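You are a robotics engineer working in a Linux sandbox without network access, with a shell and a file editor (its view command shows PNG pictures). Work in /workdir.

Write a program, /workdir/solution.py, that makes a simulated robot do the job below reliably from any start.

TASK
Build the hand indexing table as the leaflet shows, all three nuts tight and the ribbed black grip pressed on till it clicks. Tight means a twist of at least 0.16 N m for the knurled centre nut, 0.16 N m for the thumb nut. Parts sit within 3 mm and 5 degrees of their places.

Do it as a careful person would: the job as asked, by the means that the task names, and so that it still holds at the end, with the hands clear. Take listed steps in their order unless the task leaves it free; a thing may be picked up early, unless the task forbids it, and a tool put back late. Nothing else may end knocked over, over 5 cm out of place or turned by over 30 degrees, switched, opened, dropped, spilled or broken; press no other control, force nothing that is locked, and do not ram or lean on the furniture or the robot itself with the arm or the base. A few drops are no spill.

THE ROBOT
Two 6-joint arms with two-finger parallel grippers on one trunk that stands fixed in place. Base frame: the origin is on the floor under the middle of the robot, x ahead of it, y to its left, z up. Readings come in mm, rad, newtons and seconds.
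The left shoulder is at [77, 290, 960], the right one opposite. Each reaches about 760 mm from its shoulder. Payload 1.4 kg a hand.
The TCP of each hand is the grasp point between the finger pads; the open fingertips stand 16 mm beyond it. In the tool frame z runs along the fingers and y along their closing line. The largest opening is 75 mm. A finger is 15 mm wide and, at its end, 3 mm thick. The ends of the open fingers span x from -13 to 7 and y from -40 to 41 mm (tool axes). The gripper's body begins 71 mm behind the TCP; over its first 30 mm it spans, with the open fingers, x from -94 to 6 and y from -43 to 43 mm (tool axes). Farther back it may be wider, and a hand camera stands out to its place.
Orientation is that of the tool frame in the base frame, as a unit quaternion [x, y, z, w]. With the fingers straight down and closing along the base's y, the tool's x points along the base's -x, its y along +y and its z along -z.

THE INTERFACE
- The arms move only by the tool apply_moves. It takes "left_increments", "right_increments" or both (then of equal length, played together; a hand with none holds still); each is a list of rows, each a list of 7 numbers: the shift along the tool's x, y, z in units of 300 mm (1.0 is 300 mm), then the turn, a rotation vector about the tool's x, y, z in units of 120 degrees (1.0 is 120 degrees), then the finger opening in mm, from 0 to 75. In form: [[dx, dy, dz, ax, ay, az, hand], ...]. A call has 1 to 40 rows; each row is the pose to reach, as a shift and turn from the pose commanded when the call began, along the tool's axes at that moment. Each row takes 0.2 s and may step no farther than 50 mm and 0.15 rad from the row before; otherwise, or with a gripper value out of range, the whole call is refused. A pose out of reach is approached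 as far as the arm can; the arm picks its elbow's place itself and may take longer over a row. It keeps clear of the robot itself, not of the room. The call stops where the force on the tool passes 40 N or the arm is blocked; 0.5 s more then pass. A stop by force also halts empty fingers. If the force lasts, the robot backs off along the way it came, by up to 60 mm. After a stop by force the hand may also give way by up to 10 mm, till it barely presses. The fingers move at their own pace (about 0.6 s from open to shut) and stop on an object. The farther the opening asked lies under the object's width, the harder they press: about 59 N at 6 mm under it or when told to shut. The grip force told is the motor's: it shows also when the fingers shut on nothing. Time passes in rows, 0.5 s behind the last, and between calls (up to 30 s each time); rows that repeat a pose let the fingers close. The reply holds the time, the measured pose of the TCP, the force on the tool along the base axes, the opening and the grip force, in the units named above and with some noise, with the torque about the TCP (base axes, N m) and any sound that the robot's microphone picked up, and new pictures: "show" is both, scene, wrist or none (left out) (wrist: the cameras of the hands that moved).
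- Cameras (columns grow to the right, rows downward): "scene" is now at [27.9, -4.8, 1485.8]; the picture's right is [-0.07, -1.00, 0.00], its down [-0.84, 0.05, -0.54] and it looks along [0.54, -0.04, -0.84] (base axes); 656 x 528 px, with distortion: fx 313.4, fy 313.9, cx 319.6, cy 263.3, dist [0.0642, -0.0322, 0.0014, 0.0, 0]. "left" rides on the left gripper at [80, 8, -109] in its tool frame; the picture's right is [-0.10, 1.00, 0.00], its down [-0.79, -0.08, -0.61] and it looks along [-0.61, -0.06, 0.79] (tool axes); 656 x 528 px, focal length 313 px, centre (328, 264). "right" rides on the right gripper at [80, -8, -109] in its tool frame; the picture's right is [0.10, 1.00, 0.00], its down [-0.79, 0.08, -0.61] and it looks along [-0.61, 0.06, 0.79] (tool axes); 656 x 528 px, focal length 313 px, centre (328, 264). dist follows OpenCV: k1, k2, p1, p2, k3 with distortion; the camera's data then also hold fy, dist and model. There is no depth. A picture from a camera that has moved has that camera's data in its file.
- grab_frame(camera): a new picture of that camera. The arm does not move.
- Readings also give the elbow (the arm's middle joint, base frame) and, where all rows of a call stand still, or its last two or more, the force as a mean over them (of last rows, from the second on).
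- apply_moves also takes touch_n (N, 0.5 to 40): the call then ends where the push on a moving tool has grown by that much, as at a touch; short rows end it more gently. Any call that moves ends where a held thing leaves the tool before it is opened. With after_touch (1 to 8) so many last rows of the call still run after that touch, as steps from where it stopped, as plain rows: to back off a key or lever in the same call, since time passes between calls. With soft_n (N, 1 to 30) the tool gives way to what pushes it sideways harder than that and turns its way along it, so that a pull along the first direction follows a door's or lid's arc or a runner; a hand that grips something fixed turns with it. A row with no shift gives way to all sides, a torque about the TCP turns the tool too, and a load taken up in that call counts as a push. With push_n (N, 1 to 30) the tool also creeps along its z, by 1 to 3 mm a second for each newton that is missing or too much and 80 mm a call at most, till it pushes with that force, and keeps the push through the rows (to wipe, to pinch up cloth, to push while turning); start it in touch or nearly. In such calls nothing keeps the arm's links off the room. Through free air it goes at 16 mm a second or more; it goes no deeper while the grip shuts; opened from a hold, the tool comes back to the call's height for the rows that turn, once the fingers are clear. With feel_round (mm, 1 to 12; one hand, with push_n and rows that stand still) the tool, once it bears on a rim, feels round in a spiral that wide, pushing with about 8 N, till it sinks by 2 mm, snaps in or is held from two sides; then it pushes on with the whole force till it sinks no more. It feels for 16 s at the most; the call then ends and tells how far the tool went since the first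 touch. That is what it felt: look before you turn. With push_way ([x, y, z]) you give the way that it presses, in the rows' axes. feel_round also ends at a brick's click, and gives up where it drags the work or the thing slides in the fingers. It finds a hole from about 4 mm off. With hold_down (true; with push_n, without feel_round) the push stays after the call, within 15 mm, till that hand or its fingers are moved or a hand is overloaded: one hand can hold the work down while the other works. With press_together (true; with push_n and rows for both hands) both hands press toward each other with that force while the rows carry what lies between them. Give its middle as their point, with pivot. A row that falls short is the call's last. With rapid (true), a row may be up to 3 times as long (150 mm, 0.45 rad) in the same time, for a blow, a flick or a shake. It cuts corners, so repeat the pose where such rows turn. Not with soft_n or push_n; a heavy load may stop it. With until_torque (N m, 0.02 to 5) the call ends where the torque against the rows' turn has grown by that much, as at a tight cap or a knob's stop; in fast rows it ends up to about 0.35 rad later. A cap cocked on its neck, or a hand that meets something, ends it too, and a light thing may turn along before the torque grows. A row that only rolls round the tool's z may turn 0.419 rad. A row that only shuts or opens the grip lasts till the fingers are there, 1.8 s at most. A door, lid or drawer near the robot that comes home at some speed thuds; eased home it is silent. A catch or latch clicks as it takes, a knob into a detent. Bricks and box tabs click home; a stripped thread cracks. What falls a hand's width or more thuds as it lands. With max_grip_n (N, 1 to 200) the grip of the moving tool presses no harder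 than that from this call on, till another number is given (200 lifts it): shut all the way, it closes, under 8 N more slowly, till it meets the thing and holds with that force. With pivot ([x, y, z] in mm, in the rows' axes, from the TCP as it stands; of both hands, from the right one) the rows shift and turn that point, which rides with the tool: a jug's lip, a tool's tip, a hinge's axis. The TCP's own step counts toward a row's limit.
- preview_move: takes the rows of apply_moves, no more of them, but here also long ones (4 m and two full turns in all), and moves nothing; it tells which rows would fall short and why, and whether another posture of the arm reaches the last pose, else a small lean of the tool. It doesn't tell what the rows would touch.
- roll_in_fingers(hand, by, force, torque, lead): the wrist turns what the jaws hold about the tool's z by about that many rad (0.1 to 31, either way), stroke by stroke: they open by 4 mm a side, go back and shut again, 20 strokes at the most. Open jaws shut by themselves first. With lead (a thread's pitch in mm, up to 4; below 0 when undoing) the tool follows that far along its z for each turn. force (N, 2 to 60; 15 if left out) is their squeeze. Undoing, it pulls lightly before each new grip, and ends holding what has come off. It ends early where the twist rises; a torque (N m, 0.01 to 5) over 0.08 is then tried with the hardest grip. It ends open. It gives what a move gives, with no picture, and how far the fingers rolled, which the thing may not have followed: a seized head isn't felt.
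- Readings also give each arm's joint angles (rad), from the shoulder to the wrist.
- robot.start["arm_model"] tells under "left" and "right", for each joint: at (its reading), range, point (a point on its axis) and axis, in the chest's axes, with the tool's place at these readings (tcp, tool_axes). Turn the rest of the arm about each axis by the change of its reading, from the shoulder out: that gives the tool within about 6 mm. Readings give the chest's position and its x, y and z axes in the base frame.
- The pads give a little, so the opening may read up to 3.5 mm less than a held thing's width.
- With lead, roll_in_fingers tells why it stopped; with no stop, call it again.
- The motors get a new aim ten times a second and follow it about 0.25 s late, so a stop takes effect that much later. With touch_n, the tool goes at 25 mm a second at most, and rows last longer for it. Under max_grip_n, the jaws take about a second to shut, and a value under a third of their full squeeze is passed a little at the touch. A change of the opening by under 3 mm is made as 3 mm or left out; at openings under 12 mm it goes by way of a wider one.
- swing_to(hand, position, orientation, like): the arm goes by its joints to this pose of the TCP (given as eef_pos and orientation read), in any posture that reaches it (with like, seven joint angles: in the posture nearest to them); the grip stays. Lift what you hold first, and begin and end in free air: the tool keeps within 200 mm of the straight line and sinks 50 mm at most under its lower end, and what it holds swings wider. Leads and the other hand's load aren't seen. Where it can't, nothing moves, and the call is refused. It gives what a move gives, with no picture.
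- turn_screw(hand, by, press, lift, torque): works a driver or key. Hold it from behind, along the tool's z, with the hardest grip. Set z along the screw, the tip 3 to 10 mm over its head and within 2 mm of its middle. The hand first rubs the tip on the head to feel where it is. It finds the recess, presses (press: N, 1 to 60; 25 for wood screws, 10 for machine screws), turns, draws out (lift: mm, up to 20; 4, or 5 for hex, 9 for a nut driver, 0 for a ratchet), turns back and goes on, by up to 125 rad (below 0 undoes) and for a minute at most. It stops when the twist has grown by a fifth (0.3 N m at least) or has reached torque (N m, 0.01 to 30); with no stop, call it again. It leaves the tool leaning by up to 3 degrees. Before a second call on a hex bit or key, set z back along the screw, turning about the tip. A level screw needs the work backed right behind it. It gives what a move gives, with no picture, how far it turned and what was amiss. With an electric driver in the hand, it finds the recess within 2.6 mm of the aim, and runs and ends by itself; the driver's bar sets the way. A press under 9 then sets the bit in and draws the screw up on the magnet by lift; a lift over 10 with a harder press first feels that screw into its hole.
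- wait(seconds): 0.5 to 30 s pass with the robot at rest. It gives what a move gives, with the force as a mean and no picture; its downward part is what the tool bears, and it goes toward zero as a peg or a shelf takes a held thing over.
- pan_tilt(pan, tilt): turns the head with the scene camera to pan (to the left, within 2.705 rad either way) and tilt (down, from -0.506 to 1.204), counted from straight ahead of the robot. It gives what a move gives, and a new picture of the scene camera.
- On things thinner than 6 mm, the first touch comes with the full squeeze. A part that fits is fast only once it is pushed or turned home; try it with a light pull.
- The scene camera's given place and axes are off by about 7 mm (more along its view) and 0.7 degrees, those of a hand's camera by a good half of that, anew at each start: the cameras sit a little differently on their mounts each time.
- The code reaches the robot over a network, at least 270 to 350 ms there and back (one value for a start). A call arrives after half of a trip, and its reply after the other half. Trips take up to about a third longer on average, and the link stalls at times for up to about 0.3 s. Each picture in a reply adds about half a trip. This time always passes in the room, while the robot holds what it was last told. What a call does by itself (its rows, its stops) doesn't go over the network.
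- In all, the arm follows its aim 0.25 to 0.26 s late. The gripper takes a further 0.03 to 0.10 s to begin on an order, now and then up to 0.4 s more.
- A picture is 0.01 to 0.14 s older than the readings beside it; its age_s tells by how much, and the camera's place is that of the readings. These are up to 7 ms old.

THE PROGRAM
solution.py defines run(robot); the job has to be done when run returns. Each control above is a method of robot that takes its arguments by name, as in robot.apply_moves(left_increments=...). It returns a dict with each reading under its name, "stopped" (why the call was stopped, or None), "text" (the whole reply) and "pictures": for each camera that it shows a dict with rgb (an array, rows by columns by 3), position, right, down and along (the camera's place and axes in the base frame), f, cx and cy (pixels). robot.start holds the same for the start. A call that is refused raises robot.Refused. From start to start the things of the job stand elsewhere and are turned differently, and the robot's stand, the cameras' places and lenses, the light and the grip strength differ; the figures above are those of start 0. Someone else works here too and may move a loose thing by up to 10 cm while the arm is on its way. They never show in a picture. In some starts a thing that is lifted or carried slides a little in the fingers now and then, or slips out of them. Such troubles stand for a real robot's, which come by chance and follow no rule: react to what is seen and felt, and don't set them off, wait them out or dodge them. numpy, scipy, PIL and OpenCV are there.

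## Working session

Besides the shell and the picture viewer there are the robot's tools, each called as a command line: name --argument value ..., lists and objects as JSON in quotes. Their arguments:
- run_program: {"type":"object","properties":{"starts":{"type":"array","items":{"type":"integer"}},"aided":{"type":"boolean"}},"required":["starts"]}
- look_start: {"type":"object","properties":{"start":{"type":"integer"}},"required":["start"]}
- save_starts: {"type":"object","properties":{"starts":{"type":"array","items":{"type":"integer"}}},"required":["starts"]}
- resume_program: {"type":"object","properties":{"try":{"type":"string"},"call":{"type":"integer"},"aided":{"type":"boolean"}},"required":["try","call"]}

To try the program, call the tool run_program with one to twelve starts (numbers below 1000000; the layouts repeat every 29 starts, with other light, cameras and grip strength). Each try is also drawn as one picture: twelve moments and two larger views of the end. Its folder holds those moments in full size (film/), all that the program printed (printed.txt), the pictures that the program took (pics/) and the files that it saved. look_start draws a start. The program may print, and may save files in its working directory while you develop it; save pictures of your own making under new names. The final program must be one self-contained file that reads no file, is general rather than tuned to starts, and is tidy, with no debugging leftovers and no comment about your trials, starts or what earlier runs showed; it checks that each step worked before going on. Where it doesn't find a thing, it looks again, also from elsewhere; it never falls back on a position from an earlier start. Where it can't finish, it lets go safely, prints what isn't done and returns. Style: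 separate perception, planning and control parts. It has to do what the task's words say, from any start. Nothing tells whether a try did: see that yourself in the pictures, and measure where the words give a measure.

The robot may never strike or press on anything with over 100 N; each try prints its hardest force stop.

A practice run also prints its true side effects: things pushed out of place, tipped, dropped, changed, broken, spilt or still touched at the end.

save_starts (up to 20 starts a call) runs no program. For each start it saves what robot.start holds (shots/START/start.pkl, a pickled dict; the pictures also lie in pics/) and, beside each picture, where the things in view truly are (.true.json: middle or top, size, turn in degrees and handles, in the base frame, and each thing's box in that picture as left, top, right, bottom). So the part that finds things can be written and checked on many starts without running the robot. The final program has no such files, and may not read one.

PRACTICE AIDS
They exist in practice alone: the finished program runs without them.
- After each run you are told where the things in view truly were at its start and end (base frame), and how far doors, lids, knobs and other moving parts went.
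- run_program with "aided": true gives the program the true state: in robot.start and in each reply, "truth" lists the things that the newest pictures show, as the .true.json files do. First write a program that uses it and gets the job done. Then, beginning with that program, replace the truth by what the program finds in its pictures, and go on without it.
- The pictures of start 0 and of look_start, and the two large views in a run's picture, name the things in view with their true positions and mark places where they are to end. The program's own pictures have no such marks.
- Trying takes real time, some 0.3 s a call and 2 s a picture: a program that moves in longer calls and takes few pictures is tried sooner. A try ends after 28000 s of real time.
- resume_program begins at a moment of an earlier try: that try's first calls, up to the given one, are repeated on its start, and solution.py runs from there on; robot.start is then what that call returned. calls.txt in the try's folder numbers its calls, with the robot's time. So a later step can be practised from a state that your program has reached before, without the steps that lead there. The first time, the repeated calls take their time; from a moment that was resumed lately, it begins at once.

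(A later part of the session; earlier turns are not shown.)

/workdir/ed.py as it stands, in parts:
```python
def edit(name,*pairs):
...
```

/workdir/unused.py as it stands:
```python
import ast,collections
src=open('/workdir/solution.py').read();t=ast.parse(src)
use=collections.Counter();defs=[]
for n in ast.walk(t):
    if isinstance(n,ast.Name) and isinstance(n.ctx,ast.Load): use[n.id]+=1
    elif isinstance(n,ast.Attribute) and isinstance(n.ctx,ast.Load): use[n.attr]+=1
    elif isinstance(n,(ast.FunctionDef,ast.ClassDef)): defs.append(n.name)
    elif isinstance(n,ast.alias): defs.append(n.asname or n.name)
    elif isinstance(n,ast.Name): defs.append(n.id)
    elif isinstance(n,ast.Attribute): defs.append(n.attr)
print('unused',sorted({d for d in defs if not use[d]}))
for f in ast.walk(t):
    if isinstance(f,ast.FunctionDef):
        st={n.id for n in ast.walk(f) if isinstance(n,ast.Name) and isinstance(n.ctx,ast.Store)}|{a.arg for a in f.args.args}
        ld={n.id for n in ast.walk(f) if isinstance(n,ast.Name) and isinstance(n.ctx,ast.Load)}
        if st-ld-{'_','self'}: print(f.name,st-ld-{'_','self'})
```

```bash
cd /workdir && cat ed.py final.sh mk.sh tr.sh; ls runs | tail -20; grep -n "turn \|twists" runs/039*/log.txt | head -80
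```

```text
def edit(name,*pairs):
    import glob
    p=sorted(glob.glob(f"/workdir/src/{name}_*.py"))[0];s=open(p).read()
    for a,b in zip(pairs[::2],pairs[1::2]):
        if isinstance(a,tuple):
            i=s.index(a[0]);j=s.index(a[1],i) if a[1] else len(s);s=s[:i]+b+s[j:]
        else:
            assert s.count(a)==1,(s.count(a),a);s=s.replace(a,b)
    open(p,'w').write(s)
#!/bin/bash
# the program without development lines
cd /workdir; cat src/*.py | grep -v '^\s*log(\|^\s*snapshot(' > solution.py; python3 -m py_compile solution.py && echo clean built; awk 'length>120' solution.py | wc -l
#!/bin/bash
# mk.sh [try snapshot]
cd /workdir; cat src/*.py dbg.py $X > solution.py
if [ -n "$1" ]; then echo "RESUME='/workdir/runs/$1/snap$2.pkl'" >> solution.py; else echo "RESUME=None" >> solution.py; fi
python3 -m py_compile solution.py && echo built
#!/bin/bash
# tr.sh prefix : troubles of the tries
for r in runs/$1*; do [ -f $r/log.txt ] && awk -v r=$r '/==/{last=$0} /TROUBLE|MISS|Traceback|Error/{print substr(r,6), substr(last,1,42), "|", substr($0,1,120)}' $r/log.txt | uniq; done
036_start118
036_start119
036_start120
036_start121
036_start122
036_start123
037_start124
037_start125
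037_start126
037_start127
037_start128
037_start129
037_start130
037_start131
037_start132
037_start133
037_start134
037_start135
038_start135
039_start135
137:[343]    turn 0.01 lag [ 0.1 -0.4  0.7 -0.5 -0.3 -0.6] w 23.5 32.4
139:[346]    turn 0.03 lag [-0.  -0.1  0.5 -0.4 -0.1 -0.5] w 23.9 34.6
141:[349]    turn 0.04 lag [ 0.1  0.1 -0.   0.1 -0.2 -0.4] w 23.5 33.6
144:[352]    turn inf lag [0. 0. 0. 0. 0. 0.] w 23.9 34.1
145:[361]    twists [0.06, 0.03, 0.04, 0.03, 0.06, 0.01]
147:[364]    turn 0.05 lag [ 0.2 -0.5  0.4  0.1 -0.4 -1.2] w 23.5 33.5
149:[367]    turn 0.06 lag [ 0.1 -0.8  0.5 -0.  -0.2 -0.7] w 23.9 33.8
151:[370]    turn 0.06 lag [-0.1 -0.8  0.5 -0.1 -0.3 -1. ] w 23.7 33.8
153:[373]    turn 0.03 lag [ 0.  -0.4 -0.2  0.6 -0.2 -0.8] w 23.9 33.9
155:[376]    turn 0.05 lag [-0.1 -0.9  0.6 -0.1 -0.2 -1.1] w 23.5 33.1
157:[379]    turn -0.01 lag [ 0.  -0.9  0.9 -0.4 -0.1 -1.2] w 23.8 33.1
160:[382]    turn inf lag [0. 0. 0. 0. 0. 0.] w 23.7 32.4
161:[390]    twists [0.2, 0.23, 0.15, 0.08, 0.32]
199:[426]    turn 0.05 lag [ 0.3 -0.3 -0.1  0.3  0.4 -0.2] w 23.4 33.9
201:[429]    turn 0.02 lag [ 0.1 -0.6  0.7 -0.5  0.2 -0.6] w 23.9 33.0
203:[432]    turn 0.03 lag [ 0.1 -0.4  0.3 -0.1  0.  -0.4] w 23.4 32.9
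206:[435]    turn inf lag [0. 0. 0. 0. 0. 0.] w 23.9 33.1
207:[444]    twists [0.06, -0.01, 0.05, 0.03, 0.05, 0.02]
209:[447]    turn 0.0 lag [ 0.1 -0.4  0.2  0.3  0.4 -1.4] w 23.5 33.2
211:[450]    turn 0.04 lag [ 0.3 -0.6  0.4  0.1  0.4 -1.1] w 23.8 33.5
213:[453]    turn 0.06 lag [ 0.2 -0.5  0.3  0.1  0.4 -1.1] w 23.4 33.0
215:[456]    turn 0.07 lag [ 0.2 -0.5  0.2  0.1  0.5 -0.7] w 23.8 33.9
217:[459]    turn 0.0 lag [ 0.1 -0.4  0.1  0.5  0.2 -1.3] w 23.4 33.0
219:[462]    turn -0.02 lag [ 0.2 -0.6  0.4  0.   0.5 -1. ] w 23.9 33.5
222:[465]    turn inf lag [0. 0. 0. 0. 0. 0.] w 23.5 33.6
223:[472]    twists [0.17, 0.08, 0.22, 0.38]
283:[525] see_turn left face plate ok sup [0.59 0.51 0.49 0.48 0.48 0.48 0.48 0.48 0.5 ] n 719 d [-0.34 -0.78  0.56 -0.36  0.19  0.25] cam moved [0. 0. 0.] 1.3s
316:[555]    turn inf lag [0. 0. 0. 0. 0. 0.] w 30.9 28.0
317:[564]    twists [0.03, 0.09, 0.07, 0.08, 0.06, 0.05]
320:[567]    turn inf lag [0. 0. 0. 0. 0. 0.] w 30.8 26.7
321:[576]    twists [0.02, 0.02, 0.03, -0.01, 0.04, 0.07]
323:[579]    turn 0.05 lag [ 0.1 -0.2  0.2 -0.1  0.1 -0.9] w 30.4 28.2
326:[582]    turn inf lag [0. 0. 0. 0. 0. 0.] w 30.9 27.1
327:[591]    twists [0.07, 0.05, 0.05, 0.06, 0.05, 0.05]
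330:[594]    turn inf lag [0. 0. 0. 0. 0. 0.] w 30.9 28.5
331:[603]    twists [0.07, 0.0, 0.05, 0.05, 0.03, 0.07]
334:[606]    turn inf lag [0. 0. 0. 0. 0. 0.] w 30.4 26.8
335:[615]    twists [0.06, 0.07, 0.04, 0.01, 0.06, 0.04]
337:[618]    turn 0.03 lag [ 0.2  0.1 -0.  -0.   0.  -0.7] w 30.9 27.2
339:[621]    turn 0.07 lag [ 0.2 -0.1  0.3 -0.2  0.3 -0.8] w 30.2 28.3
341:[624]    turn 0.03 lag [ 0.1  0.3 -0.3  0.3  0.  -1. ] w 30.9 27.1
343:[627]    turn 0.08 lag [ 0.2  0.1  0.1 -0.1  0.3 -0.8] w 30.4 27.2
345:[630]    turn 0.0 lag [ 0.1 -0.   0.1 -0.1  0.1 -0.8] w 30.9 27.0
348:[633]    turn inf lag [0. 0. 0. 0. 0. 0.] w 30.2 27.0
349:[638]    twists [0.23, 0.32]
356:[644] see_turn left face plate ok sup [0.58 0.5  0.49 0.48 0.48 0.48 0.48 0.48 0.49] n 629 d [-0.   -0.52  0.44 -0.26  0.53  0.28] cam moved [0. 0. 0.] 1.3s
```

```bash
cd /workdir && python3 - <<'E'
from ed import edit
edit('i','until_torque=0.14','until_torque=0.18','range(12 * 48 // len(tools))','range(18 * 48 // len(tools))','''        for _ in range(4):
            at = inv''','''        for _ in range(6):
            at = inv''')
E
python3 unused.py; ./final.sh; cp -r src src_bak_1810; cat src/d_parts.py src/f_world.py
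```

```text
unused ['_', '__getattr__', '__init__', '__post_init__', '_os', 'persistent_id', 'persistent_load', 'state']
persistent_id {'s'}
persistent_load {'s'}
clean built
0


# ======================================================================================
# Models: the kinds of part, how they may lie, how they may be held and where they go
# ======================================================================================

LEANS = np.arange(-20, 51, 5)


@dataclass(eq=False)
class Grasp:
    T: np.ndarray  # the tool's pose in the part's frame
    width: float
    cost: float


def leaning(lean):
    """The hand's orientation with the fingers down and leaning by so many degrees towards x, the camera behind."""
    return rot(-Y * lean * DEG) @ np.diag([-1.0, 1, -1])


def pinches(at, width, yaw=0, leans=LEANS, cost=0.0):
    """Grasps from above with the fingers' lowest point over at; with yaw 0 they close along y."""
    grasps = []
    for lean in leans:
        R, tip = leaning(lean), np.array([2, 0, 6.2 * np.sign(lean)]) * np.sin(lean * DEG)
        grasps.append(Grasp(flat(*at, yaw * DEG) @ pose(tip - 15.5 * R[:, 2], R), width, cost + (lean / 25) ** 2))
    return grasps


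def turns(axis, degrees):
    return spin(axis, np.arange(0, 360, degrees) * DEG)


def set_down(shape, R):
    """The pose in which a shape that is turned by R touches the bench, with its middle over the origin."""
    return pose([*-(R @ shape.middle)[:2], BENCH - (shape.corners @ R[2]).min()], R)


class Rest:
    """A way in which a part may lie on the bench: with a direction of its own pointing down."""

    def __init__(self, kind, down):
        self.kind, self.down = kind, down
        axis = X if down[2] else np.cross(down, -Z)
        R = rot(axis * np.arccos(-down[2]))
        self.T = pose((set_down(kind.shape, R)[2, 3] + kind.underside) * Z, R)
        self.same, self.alike = (some[some[:, :3, :3] @ down @ down > 0.999] for some in (kind.same, kind.alike))
        self.yaws = (0, 2 * np.pi / len(self.same) if len(self.same) <= 2 else 0)  # headings that look different

    @cached_property
    def grasps(self):
        """Plain grasps from above, deep and shallow ones."""
        corners = carry(self.T, self.kind.shape.corners)
        middle, size = carry(self.T, self.kind.shape.middle), np.ptp(corners, axis=0)
        return [Grasp(inv(self.T) @ grasp.T, width, grasp.cost)
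                for height, cost in ((3, 1.5), (max(size[2] - 9, 7), 2.5))
                for yaw, width in ((0, size[1]), (90, size[0])) if width < 55
                for grasp in pinches([*middle[:2], BENCH + height], width, yaw, cost=cost)]

    @cached_property
    def tippings(self):
        """Grasps in which the part can be tipped by a right angle towards its usual rest, with its pose after it."""
        shape, down, found = self.kind.shape, self.down, []
        others = [rest.down for rest in self.kind.rests[:2] if abs(rest.down @ down) < 0.01]
        for new_down in others[:1]:
            reaches = [n * min(((shape.corners - shape.middle) @ n).max() - 6.9, 5) for n in (down, new_down)]
            for before, after in ((-38, 46), (46, -38)):
                z = np.cos(before * DEG) * down + np.sin(abs(before) * DEG) * new_down
                x = np.sign(before) * unit(down - z * (z @ down))
                R = np.c_[x, np.cross(z, x), z]
                grasp = Grasp(pose(shape.middle + sum(reaches) - 15.5 * z, R), np.ptp(shape.corners @ R[:, 1]), 0)
                found.append((grasp, set_down(shape, leaning(after) @ R.T)))
        return found


@dataclass(eq=False)
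class Kind:
    name: str
    shape: Shape
    weight: float  # N
    seats: list = ()  # places in the table's frame; none for a thing that is no part of the table
    grasps: list = ()
    same: np.ndarray = field(default_factory=lambda: turns(Z, 180))  # the turns after which it is held the same way
    alike: np.ndarray = None  # the turns after which it may be fitted just as well
    entry: float = 0.0  # how far from its seat it first meets the table
    way: np.ndarray = field(default_factory=lambda: -Z)  # the direction in which it goes on
    falls: tuple = ()  # the directions that may point down after a fall; first one at right angles to -z
    underside: float = 0.0  # how far it reaches below its shape
    twists: tuple = (0,)  # degrees by which a rough look may mistake its heading
    crispness: float = 1.0  # how clearly its edges show on the bench
    squeeze: float = 0.0  # of a nut: the grip in N with which the fingers slip on it only when it is well tight
    holder: "Kind" = None  # what it lies in at first; both have the same frame

    def __post_init__(self):
        self.alike = self.same if self.alike is None else self.alike
        self.rests = [Rest(self, down) for down in (-Z, *self.falls)]
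        if self.holder:
            self.nested = Shape(self.shape.edged + self.holder.shape.edged, self.shape.marks, self.shape.plain)


def both_sides(x, z):
    return [pose((x, s * PEDESTAL_Y, z)) for s in (1, -1)]


GEAR = Kind("sample gear", gear_shape(), 1.0, same=turns(Z, 10))
CRADLE = Kind("worm's cradle", Shape(cradle_solids()), 0.4, same=turns(Z, 360), underside=3.3)
STAND = Kind("grip's stand", Shape(stand_solids()), 0.2, same=turns(Z, 360), underside=3)
BEARING = Kind("thrust bearing", bearing_shape(), 1.6, [pose(14 * Z)], pinches((0, 0, 4), 47),
               np.vstack([turns(Z, 10), turns(Z, 10) @ spin(X, np.pi, 8.5 * Z)]), entry=79, falls=(X,))
WHEEL = Kind("worm wheel", wheel_shape(), 4.2, [pose(31 * Z)], pinches((0, 0, 15.5), 35), turns(Z, 10),
             entry=62, falls=(Z,), crispness=0.8)
SHELL = Kind("half shell", shell_shape(), 0.3, both_sides(WORM_X, 20.7),
             pinches((0, 0, 3), 22.5) + pinches((0, 0, 3), 26, 90, cost=1), entry=16, falls=(X, Y, Z), twists=(0, 90))
WORM = Kind("worm shaft", worm_shape(), 1.9, [pose((WORM_X, 0, WORM_Z))],
            [g for yaw, cost in ((90, 1.5), (-90, 0)) for g in pinches((0, -68.6, -7), 10, yaw, LEANS[::2], cost)],
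            turns(Y, 7.5), entry=8, underside=-0.4, crispness=0.7, holder=CRADLE)
CLAMP = Kind("saddle clamp", clamp_shape(), 0.2, both_sides(WORM_X, 36.6),
             pinches((0, 0, 5), 48, 90) + pinches((-15, 0, 5), 14, cost=1) + pinches((15, 0, 5), 14, cost=1),
             entry=21.5, falls=(Y, Z, X))
THUMB_NUT = Kind("thumb nut", nut_shape(12.3, 7, 3.15, "dark"), 0.2, both_sides(WORM_X - PIN_SPACING, 53),
                 pinches((0, 0, 3.5), 24), turns(Z, 10), entry=5.2, falls=(X, Z), squeeze=38)
GRIP = Kind("hand grip", grip_shape(), 0.3, [pose((WORM_X, -72, WORM_Z))],
            [g for yaw in (90, -90) for g in pinches((0, -1, -8), 40, yaw, np.arange(-20, 41, 10))],
            turns(Y, 7.5), entry=14, way=Y, falls=(Y, -Y), holder=STAND)
PLATE = Kind("face plate", plate_shape(), 2.5, [pose(61 * Z)], pinches((0, 0, 14), 34.5), turns(Z, 10), turns(Z, 90),
             entry=32, falls=(Z,), twists=tuple(range(0, 90, 10)))
CENTRE_NUT = Kind("centre nut", nut_shape(15.85, 9, 4.15, "orange"), 0.3, [pose(87 * Z)], pinches((0, 0, 3.5), 31),
                  turns(Z, 10), entry=6, falls=(X, Z), squeeze=31)
STEPS = [BEARING, WHEEL, SHELL, WORM, CLAMP, THUMB_NUT, GRIP, PLATE, CENTRE_NUT]


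# ======================================================================================
# Perception III: what lies where on the bench, kept up to date from all three cameras
# ======================================================================================

Match = namedtuple("Match", "quality expected fit")
WORK_AREA = np.array([170, -560]), np.array([850, 620])
APRON = 265  # mm of bench before the spindle


def spread(R, shift, turn):
    """The covariance of a body's twist, from deviations along and about its parent's axes."""
    both = np.kron(np.eye(2), R)
    return both.T @ np.diag(np.r_[np.broadcast_to(shift, 3), np.broadcast_to(turn, 3) * DEG] ** 2) @ both


def model_noise(T, share):
    """What a small error in a body's size does to its pose before the camera."""
    toward = np.r_[inv(T)[:3, 3] * share, 0, 0, 0]
    return np.outer(toward, toward) + spread(np.eye(3), 0.1, 0.08)


def depth_off(T, goal, way, eye):
    """How far a body seen at T is short of goal, given that it is on the way there and that its distance from the
    eye is uncertain."""
    off, ray = (goal - T)[:3, 3], unit(T[:3, 3] - eye)
    across = ray - way * (ray @ way)
    return (off - ray * np.clip(off @ across / (across @ across + 0.03), -7, 7)) @ way


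def nearest(poses, T):
    """Of several poses the one that is turned least from T."""
    return poses[np.einsum("nij,ij->n", poses[:, :3, :3], T[:3, :3]).argmax()]


def level(T, rest):
    """The pose nearest to T in which a body lies as in rest."""
    return pose([*T[:2, 3], rest[2, 3]], rot(Z * heading(T @ inv(rest))) @ rest[:3, :3])


@dataclass(eq=False)
class Part:
    kind: Kind
    T: np.ndarray = None  # None while it is in a hand or its place isn't known
    rest: Rest = None  # the way of lying that it is nearest to
    perched: bool = False  # whether it leans, or lies on something else than the bench
    in_holder: bool = False
    checked: bool = False  # whether a hand's camera has seen it where it is
    sought: int = 0  # how often it has been looked for in vain
    last: np.ndarray = None  # where it was before it was lost
    seat: np.ndarray = None  # the pose on the table that it has been brought to
    fitted: bool = False
    dragged: float = 0.0  # mm in all
    mishaps: Counter = field(default_factory=Counter)  # costs for the arms and grasps that didn't work with it

    def __post_init__(self):
        self.rest = self.stander.rests[0]

    def lose(self, last):
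        self.T, self.last, self.seat, self.fitted = None, last, None, False

    def blame(self, plan):
        """Makes a plan's arm and its way of taking this part dearer, till a move with it has worked."""
        self.mishaps.update({plan.arm.side: 0.4, getattr(plan, "grasp", "drag"): 0.6})

    def put(self, T, doubt):
        """Notes that it is at a pose, give or take so many mm and thrice as many degrees."""
        twins, rests = T @ self.stander.same, self.stander.rests
        heights = twins[:, 2, :3] @ np.transpose([rest.down for rest in rests])
        twin, rest = np.unravel_index(heights.argmin(), heights.shape)
        self.rest, T = rests[rest], twins[twin]
        lying, centre = level(T, self.rest.T), pose(self.kind.shape.middle)
        self.perched = bool(np.any(np.greater(apart(lying @ centre, T @ centre), (doubt, 3 * doubt * DEG))))
        self.T, self.checked, self.sought = T if self.perched else lying, True, 0

    @property
    def stander(self):
        """The kind of the thing that touches the bench."""
        return self.kind.holder if self.in_holder else self.kind

    @property
    def shape(self):
        return self.kind.nested if self.in_holder else self.kind.shape

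    @property
    def middle(self):
        return carry(self.T, self.kind.shape.middle)

    @property
    def loose(self):
        return self.T is not None and self.seat is None

    @property
    def overturned(self):
        return self.rest in self.kind.rests[1:]

    def holds(self):
        """The grasps that suit how it lies, and the turns of the part after which they suit as well."""
        if self.overturned:
            return self.rest.grasps, self.rest.same
        return self.kind.grasps + (self.rest.grasps if self.perched else []), self.kind.same


class World:
    def __init__(self):
        self.base = self.leaflet = None
        self.parts = [Part(kind, in_holder=bool(kind.holder)) for kind in STEPS for _ in kind.seats] + [Part(GEAR)]

    def parts_of(self, kind):
        return [part for part in self.parts if part.kind is kind]

    def bodies(self, but=None):
        """All known bodies in the room; of the part left out, its holder stays."""
        known = [(BASE, self.base), (LEAFLET, self.leaflet)]
        known += [(part.shape, part.T) for part in self.parts if part is not but]
        if but is not None and but.in_holder:
            known.append((but.kind.holder.shape, but.T))
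        return [(shape, T) for shape, T in known if T is not None]

    def lift(self, part):
        """Notes that a part is being taken up."""
        if part.in_holder:
            self.parts.append(Part(part.kind.holder, part.T, checked=True))
            part.in_holder, part.rest = False, part.kind.rests[0]
        part.lose(part.T)

    def touches(self, part, T):
        """Whether a part would touch a known thing at a pose."""
        return any(gap(part.shape, T, *body, 7) < 6 for body in self.bodies(part))

    def nests(self, part):
        """Poses in which a part would lie in its holder again."""
        return [holder.T @ pose(along * Y) for holder in self.parts_of(part.kind.holder) if holder.loose
                for along in (-14, -7, 0, 7, 14)]

    def on_bench(self, points):
        """Which of some points lie over the part of the bench that is worked on, and not behind the leaflet."""
        offsets, behind = (points - self.base[:3, 3])[..., :2], carry(inv(self.leaflet), points)
        return (((offsets > [5 - APRON, -480]) & (offsets < [230, 358])).all(-1)
                & ((behind[..., 0] < 0) | (np.abs(behind[..., 1]) > 215)))

    def open_seats(self, part):
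        """The places on the table that are still to be filled by a part of this kind."""
        taken = [other.seat[:3, 3] for other in self.parts_of(part.kind)
                 if other is not part and other.seat is not None]
        seats = [self.base @ seat for seat in part.kind.seats]
        return [seat for seat in seats if all(np.linalg.norm(seat[:3, 3] - place) > 5 for place in taken)]

    def needed(self, kinds):
        """The bodies that parts of some kinds make up on their way to their seats."""
        return [(kind.shape, shifted(self.base @ seat, -kind.way * short))
                for kind in kinds for seat in kind.seats for short in (0, kind.entry + 6)]

    def foreseen(self, kind):
        """The world as it will be when it is a kind's turn."""
        later = copy(self)
        later.parts = [copy(part) if part.kind in STEPS[:STEPS.index(kind)] else part for part in self.parts]
        for part in [part for part in later.parts if part not in self.parts and part.seat is None]:
            later.lift(part)
            part.T = part.seat = later.open_seats(part)[0]
        return later

    def find_fixtures(self, view, hands):
        """Finds the base and the leaflet in a picture of the whole bench."""
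        camera, on_bench = inv(view.T), pose(BENCH * Z)
        hidden = view.cover([(shape, camera @ T) for shape, T in hands])
        found = search(view, BASE, on_bench, (-0.4, 0.4), *WORK_AREA, hidden, 1)
        if not found or found[0][0] < 0.55:
            return False
        fit = locate(view, BASE, camera @ found[0][1], spread(np.eye(3), [8, 8, 0.1], [0.1, 0.1, 5]), reach=4)
        base = level(view.T @ fit.T, on_bench)
        found = search(view, LEAFLET_FOOT, on_bench, (-0.4, 0.4), base[:2, 3] + [60, -350], base[:2, 3] + [450, 350],
                       hidden | view.cover([(BASE, fit.T)]), 1)
        if not found or fit.support < 0.25:
            return False
        cov = spread(np.eye(3), [8, 15, 0.5], [0.3, 0.3, 3])
        fit = max((locate(view, LEAFLET, camera @ found[0][1] @ pose(y * Y), cov, reach=6)
                   for y in range(-175, 176, 25)), key=lambda fit: fit.support)
        self.base, self.leaflet = base, level(view.T @ fit.T, on_bench)
        return fit.support > 0.57

    def survey(self, view, hands):
        """Looks over the whole bench for the table's parts, largest first, and then for other things."""
        for part in sorted(self.parts, key=lambda part: -np.prod(part.kind.shape.size) * bool(part.kind.seats)):
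            hidden = view.cover([(shape, inv(view.T) @ T) for shape, T in self.bodies() + hands], 1)
            yaws = (-0.9, 0.9) if part.in_holder else part.rest.yaws
            found = search(view, part.shape, part.rest.T, yaws, *WORK_AREA, hidden, 1)
            part.T = next((T for score, T in found if score > 0.4), None)


class Eye:
    """One picture from a hand's camera, and what it tells about the arm and the things in it."""

    def __init__(self, arm, view, world):
        self.arm, self.model, self.view, self.world, self.q = arm, arm.model, view, world, arm.q
        self.model.moved_to(self.q)

    @property
    def camera(self):
        self.view.T = self.model.camera(self.q)
        return self.view.T

    def hand(self):
        tool = inv(self.model.mount())
        return [(finger_shape(round(self.arm.width)), tool), (PALM, tool)]

    def others(self, part=None, load=True):
        """All that may hide a part, or the base when there is none, in the camera's frame."""
        camera, arm = inv(self.camera), self.arm
        bodies = [(shape, camera @ T) for shape, T in self.world.bodies(part) if part or shape is not BASE]
        if arm.load and load:
            bodies.append((arm.load.part.kind.shape, inv(self.model.mount()) @ arm.load.T))
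        return self.hand() + bodies

    def see_hand(self):
        """Corrects the camera's mount by the hand's own edges."""
        marks = hand_marks(round(self.arm.width))
        expected = self.model.expect(lambda x: inv(self.model.mount(x)), spread(np.eye(3), [0.4, 0.4, 0.7], 0.15))
        T, cov, _ = expected
        starts = [None] + [slide(self.view, marks, shifted(T, Z * z), cov, (), 24) for z in (-8, -4, 0, 4, 8)]
        fit = max((fit_edges(self.view, marks, T, cov, start=start) for start in starts), key=lambda fit: fit.support)
        if fit.support > 0.35:
            self.model.learn(expected, fit)
        return fit.support > 0.35

    def expect(self, T, shift=0, turn=0, share=0.001):
        noise = model_noise(inv(self.camera) @ T, share) + spread(T[:3, :3], shift, turn)
        return self.model.expect(lambda x: inv(self.model.camera(self.q, x)) @ T, noise)

    def see_base(self):
        """Corrects the arm's model by the base; tells whether it was seen well."""
        base, others = self.world.base, self.others()
        expected = self.expect(base)
        T, cov, _ = expected
        fits = [locate(self.view, BASE, T, cov, others)]
        if np.trace(cov[:3, :3]) > 4 ** 2:
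            fits += [fit_edges(self.view, BASE, T, cov, self.hand(), (20, 12, 6, 3.5, 2.5), rough)
                     for rough in home_in(self.view, BASE, T, cov, self.view.cover(self.hand()), 3)]
        fit = max(fits, key=lambda fit: fit.support)
        if fit.support > 0.35 and fit.count > 120:
            self.model.learn(expected, fit)
            return True
        return False

    def match(self, part, radius):
        """The best Match for a part that lies on the bench within a radius of where it was."""
        others = [body for body in self.others(part) if not (part.in_holder and body[0] is part.kind.holder.shape)]
        hidden, centre, best = self.view.cover(others), part.middle[:2], Match(0, None, None)
        yaws = heading(part.T) + np.array([-0.7, 0.7]) if part.in_holder else part.rest.yaws
        found = search(self.view, part.shape, part.rest.T, yaws, centre - radius, centre + radius, hidden, 2)
        for rough in [part.T] + [T for score, T in found if score > 0.35]:
            for twist in part.kind.twists:
                turned = spin(Z, twist * DEG, carry(rough, part.kind.shape.middle)) @ rough
                expected = self.expect(turned, [5, 5, 0.2], [0.3, 0.3, 15], 0.006)
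                fit = locate(self.view, part.shape, *expected[:2], others)
                support = fit.support / (1 if part.in_holder else part.kind.crispness)
                if fit.count > 40 and support > 0.25:
                    in_view = 0.3 if fit.count > 300 and support > 0.4 else 0.7
                    colour = likeness(self.view, *template(self.view, part.shape, fit.T), hidden, in_view)
                    colour += 0.3 * ramp(support, 0.55, 0.65) * (fit.count > 90)  # glare may wash the colour out
                    best = max(best, Match(support * colour, expected, fit), key=lambda match: match.quality)
        return best

    def see_part(self, part, radius):
        """Finds a loose part within a radius of where it was; tells whether it did."""
        if part.perched:
            return self.see_perched(part)
        match = self.match(part, radius)
        if match.quality <= 0.15:
            return False
        self.model.learn(match.expected, match.fit)
        seen = level(self.camera @ match.fit.T, part.rest.T)
        part.T, part.checked = seen if part.in_holder else nearest(seen @ part.rest.alike, part.T), True
        return True

    def see_perched(self, part):
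        fit = locate(self.view, part.shape, *self.expect(part.T, 1.5, 2, 0.004)[:2], self.others(part))
        seen = fit.support > 0.3 * part.kind.crispness and fit.count > 30
        if seen:
            part.T = self.camera @ fit.T
        return seen

    def vacant(self, part):
        """Whether bare bench shows where a part should lie."""
        points, colour = template(self.view, part.shape, inv(self.camera) @ part.T)
        pixels = self.view.project(points[colour > 0])
        u, v = pixels[self.view.shows(pixels)].round().astype(int).T
        bench = self.view.colours[v, u, 0] * ~self.view.cover(self.others(part))[v, u]
        return bench.sum() > 0.6 * len(pixels)

    def see_around(self, point, but=None):
        """Checks the loose parts round a point; one that has gone from its place and isn't near it is lost."""
        for part in self.world.parts:
            if part is but or not part.loose or np.linalg.norm(part.middle - point) > 140:
                continue
            middle = carry(inv(self.camera), part.middle)
            if middle[2] > 100 and self.view.shows(self.view.project(middle), 25) and not self.see_part(part, 15):
                if self.vacant(part) and not self.see_part(part, 120):
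                    part.lose(part.T)

    def see_load(self):
        """Measures how the held part sits in the fingers; tells whether it was seen there. Its distance from the
        camera shows poorly, so half of that is taken from where it was gripped."""
        load, camera = self.arm.load, inv(self.model.mount())
        shape, others, R = load.part.kind.shape, self.others(load.part, False), load.T[:3, :3]
        firm = locate(self.view, shape, camera @ load.gripped, spread(R, [1.2, 0.5, 1.2], [0.7, 1.5, 0.7]), others)
        slid = locate(self.view, shape, camera @ load.T, spread(R, [4, 0.7, 4], [2, 8, 2]), others)
        fit = slid if slid.support > firm.support + 0.06 else firm
        if fit.support < 0.4:
            swung = max((locate(self.view, shape, camera @ T, spread(T[:3, :3], [3, 0.7, 3], [2, 6, 2]), others)
                         for T in spin(Y, np.arange(-60, 61, 10) * DEG, 10 * Z) @ load.first),
                        key=lambda fit: fit.support * (fit.count > 40))
            if swung.count > 40 and swung.support > max(0.35, fit.support + 0.12):
                fit, load.gripped = swung, inv(camera) @ swung.T
        if fit.support < 0.22:
            return False
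        ray = unit(fit.T[:3, 3])
        load.T = inv(camera) @ shifted(fit.T, 0.5 * ray * (ray @ (camera @ load.gripped - fit.T)[:3, 3]))
        if fit is slid:
            load.gripped = load.T
        return True

    def see_seated(self, part):
        """How far a part is short of its seat; None unless it is seen straight on the way there."""
        kind, others = part.kind, self.others(part)
        fits = [locate(self.view, kind.shape, *self.expect(shifted(part.seat, -kind.way * short),
                                                           0.5 + 2 * np.abs(kind.way), 0.7, 0.003)[:2], others)
                for short in np.arange(0, min(kind.entry, 30) + 1, 5)]
        best = max(fits, key=lambda fit: fit.support * (fit.count > 30))
        askew = locate(self.view, kind.shape, *self.expect(part.seat, 3, 5, 0.004)[:2], others)
        if best.count <= 30 or best.support < max(0.22, askew.support - 0.16):
            return None
        short = depth_off(self.camera @ best.T, part.seat, kind.way, self.camera[:3, 3])
        sure = best.support + 0.5 * contrast(self.view, kind.shape, best.T, others) > 0.33
        return short if sure and short > -4 else None

    def see_turn(self, part):
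        """The angle by which a seated part is turned about the vertical from the nearest heading that it may have."""
        others = self.others(part)
        fit = max((locate(self.view, part.shape, *self.expect(T, 0.7, [0.5, 0.5, 6], 0.003)[:2], others)
                   for T in part.seat @ spin(Z, np.multiply(part.kind.twists, DEG))), key=lambda fit: fit.support)
        return wrap(heading(self.camera @ fit.T) - heading(part.seat), 2 * np.pi / len(part.kind.alike))
```

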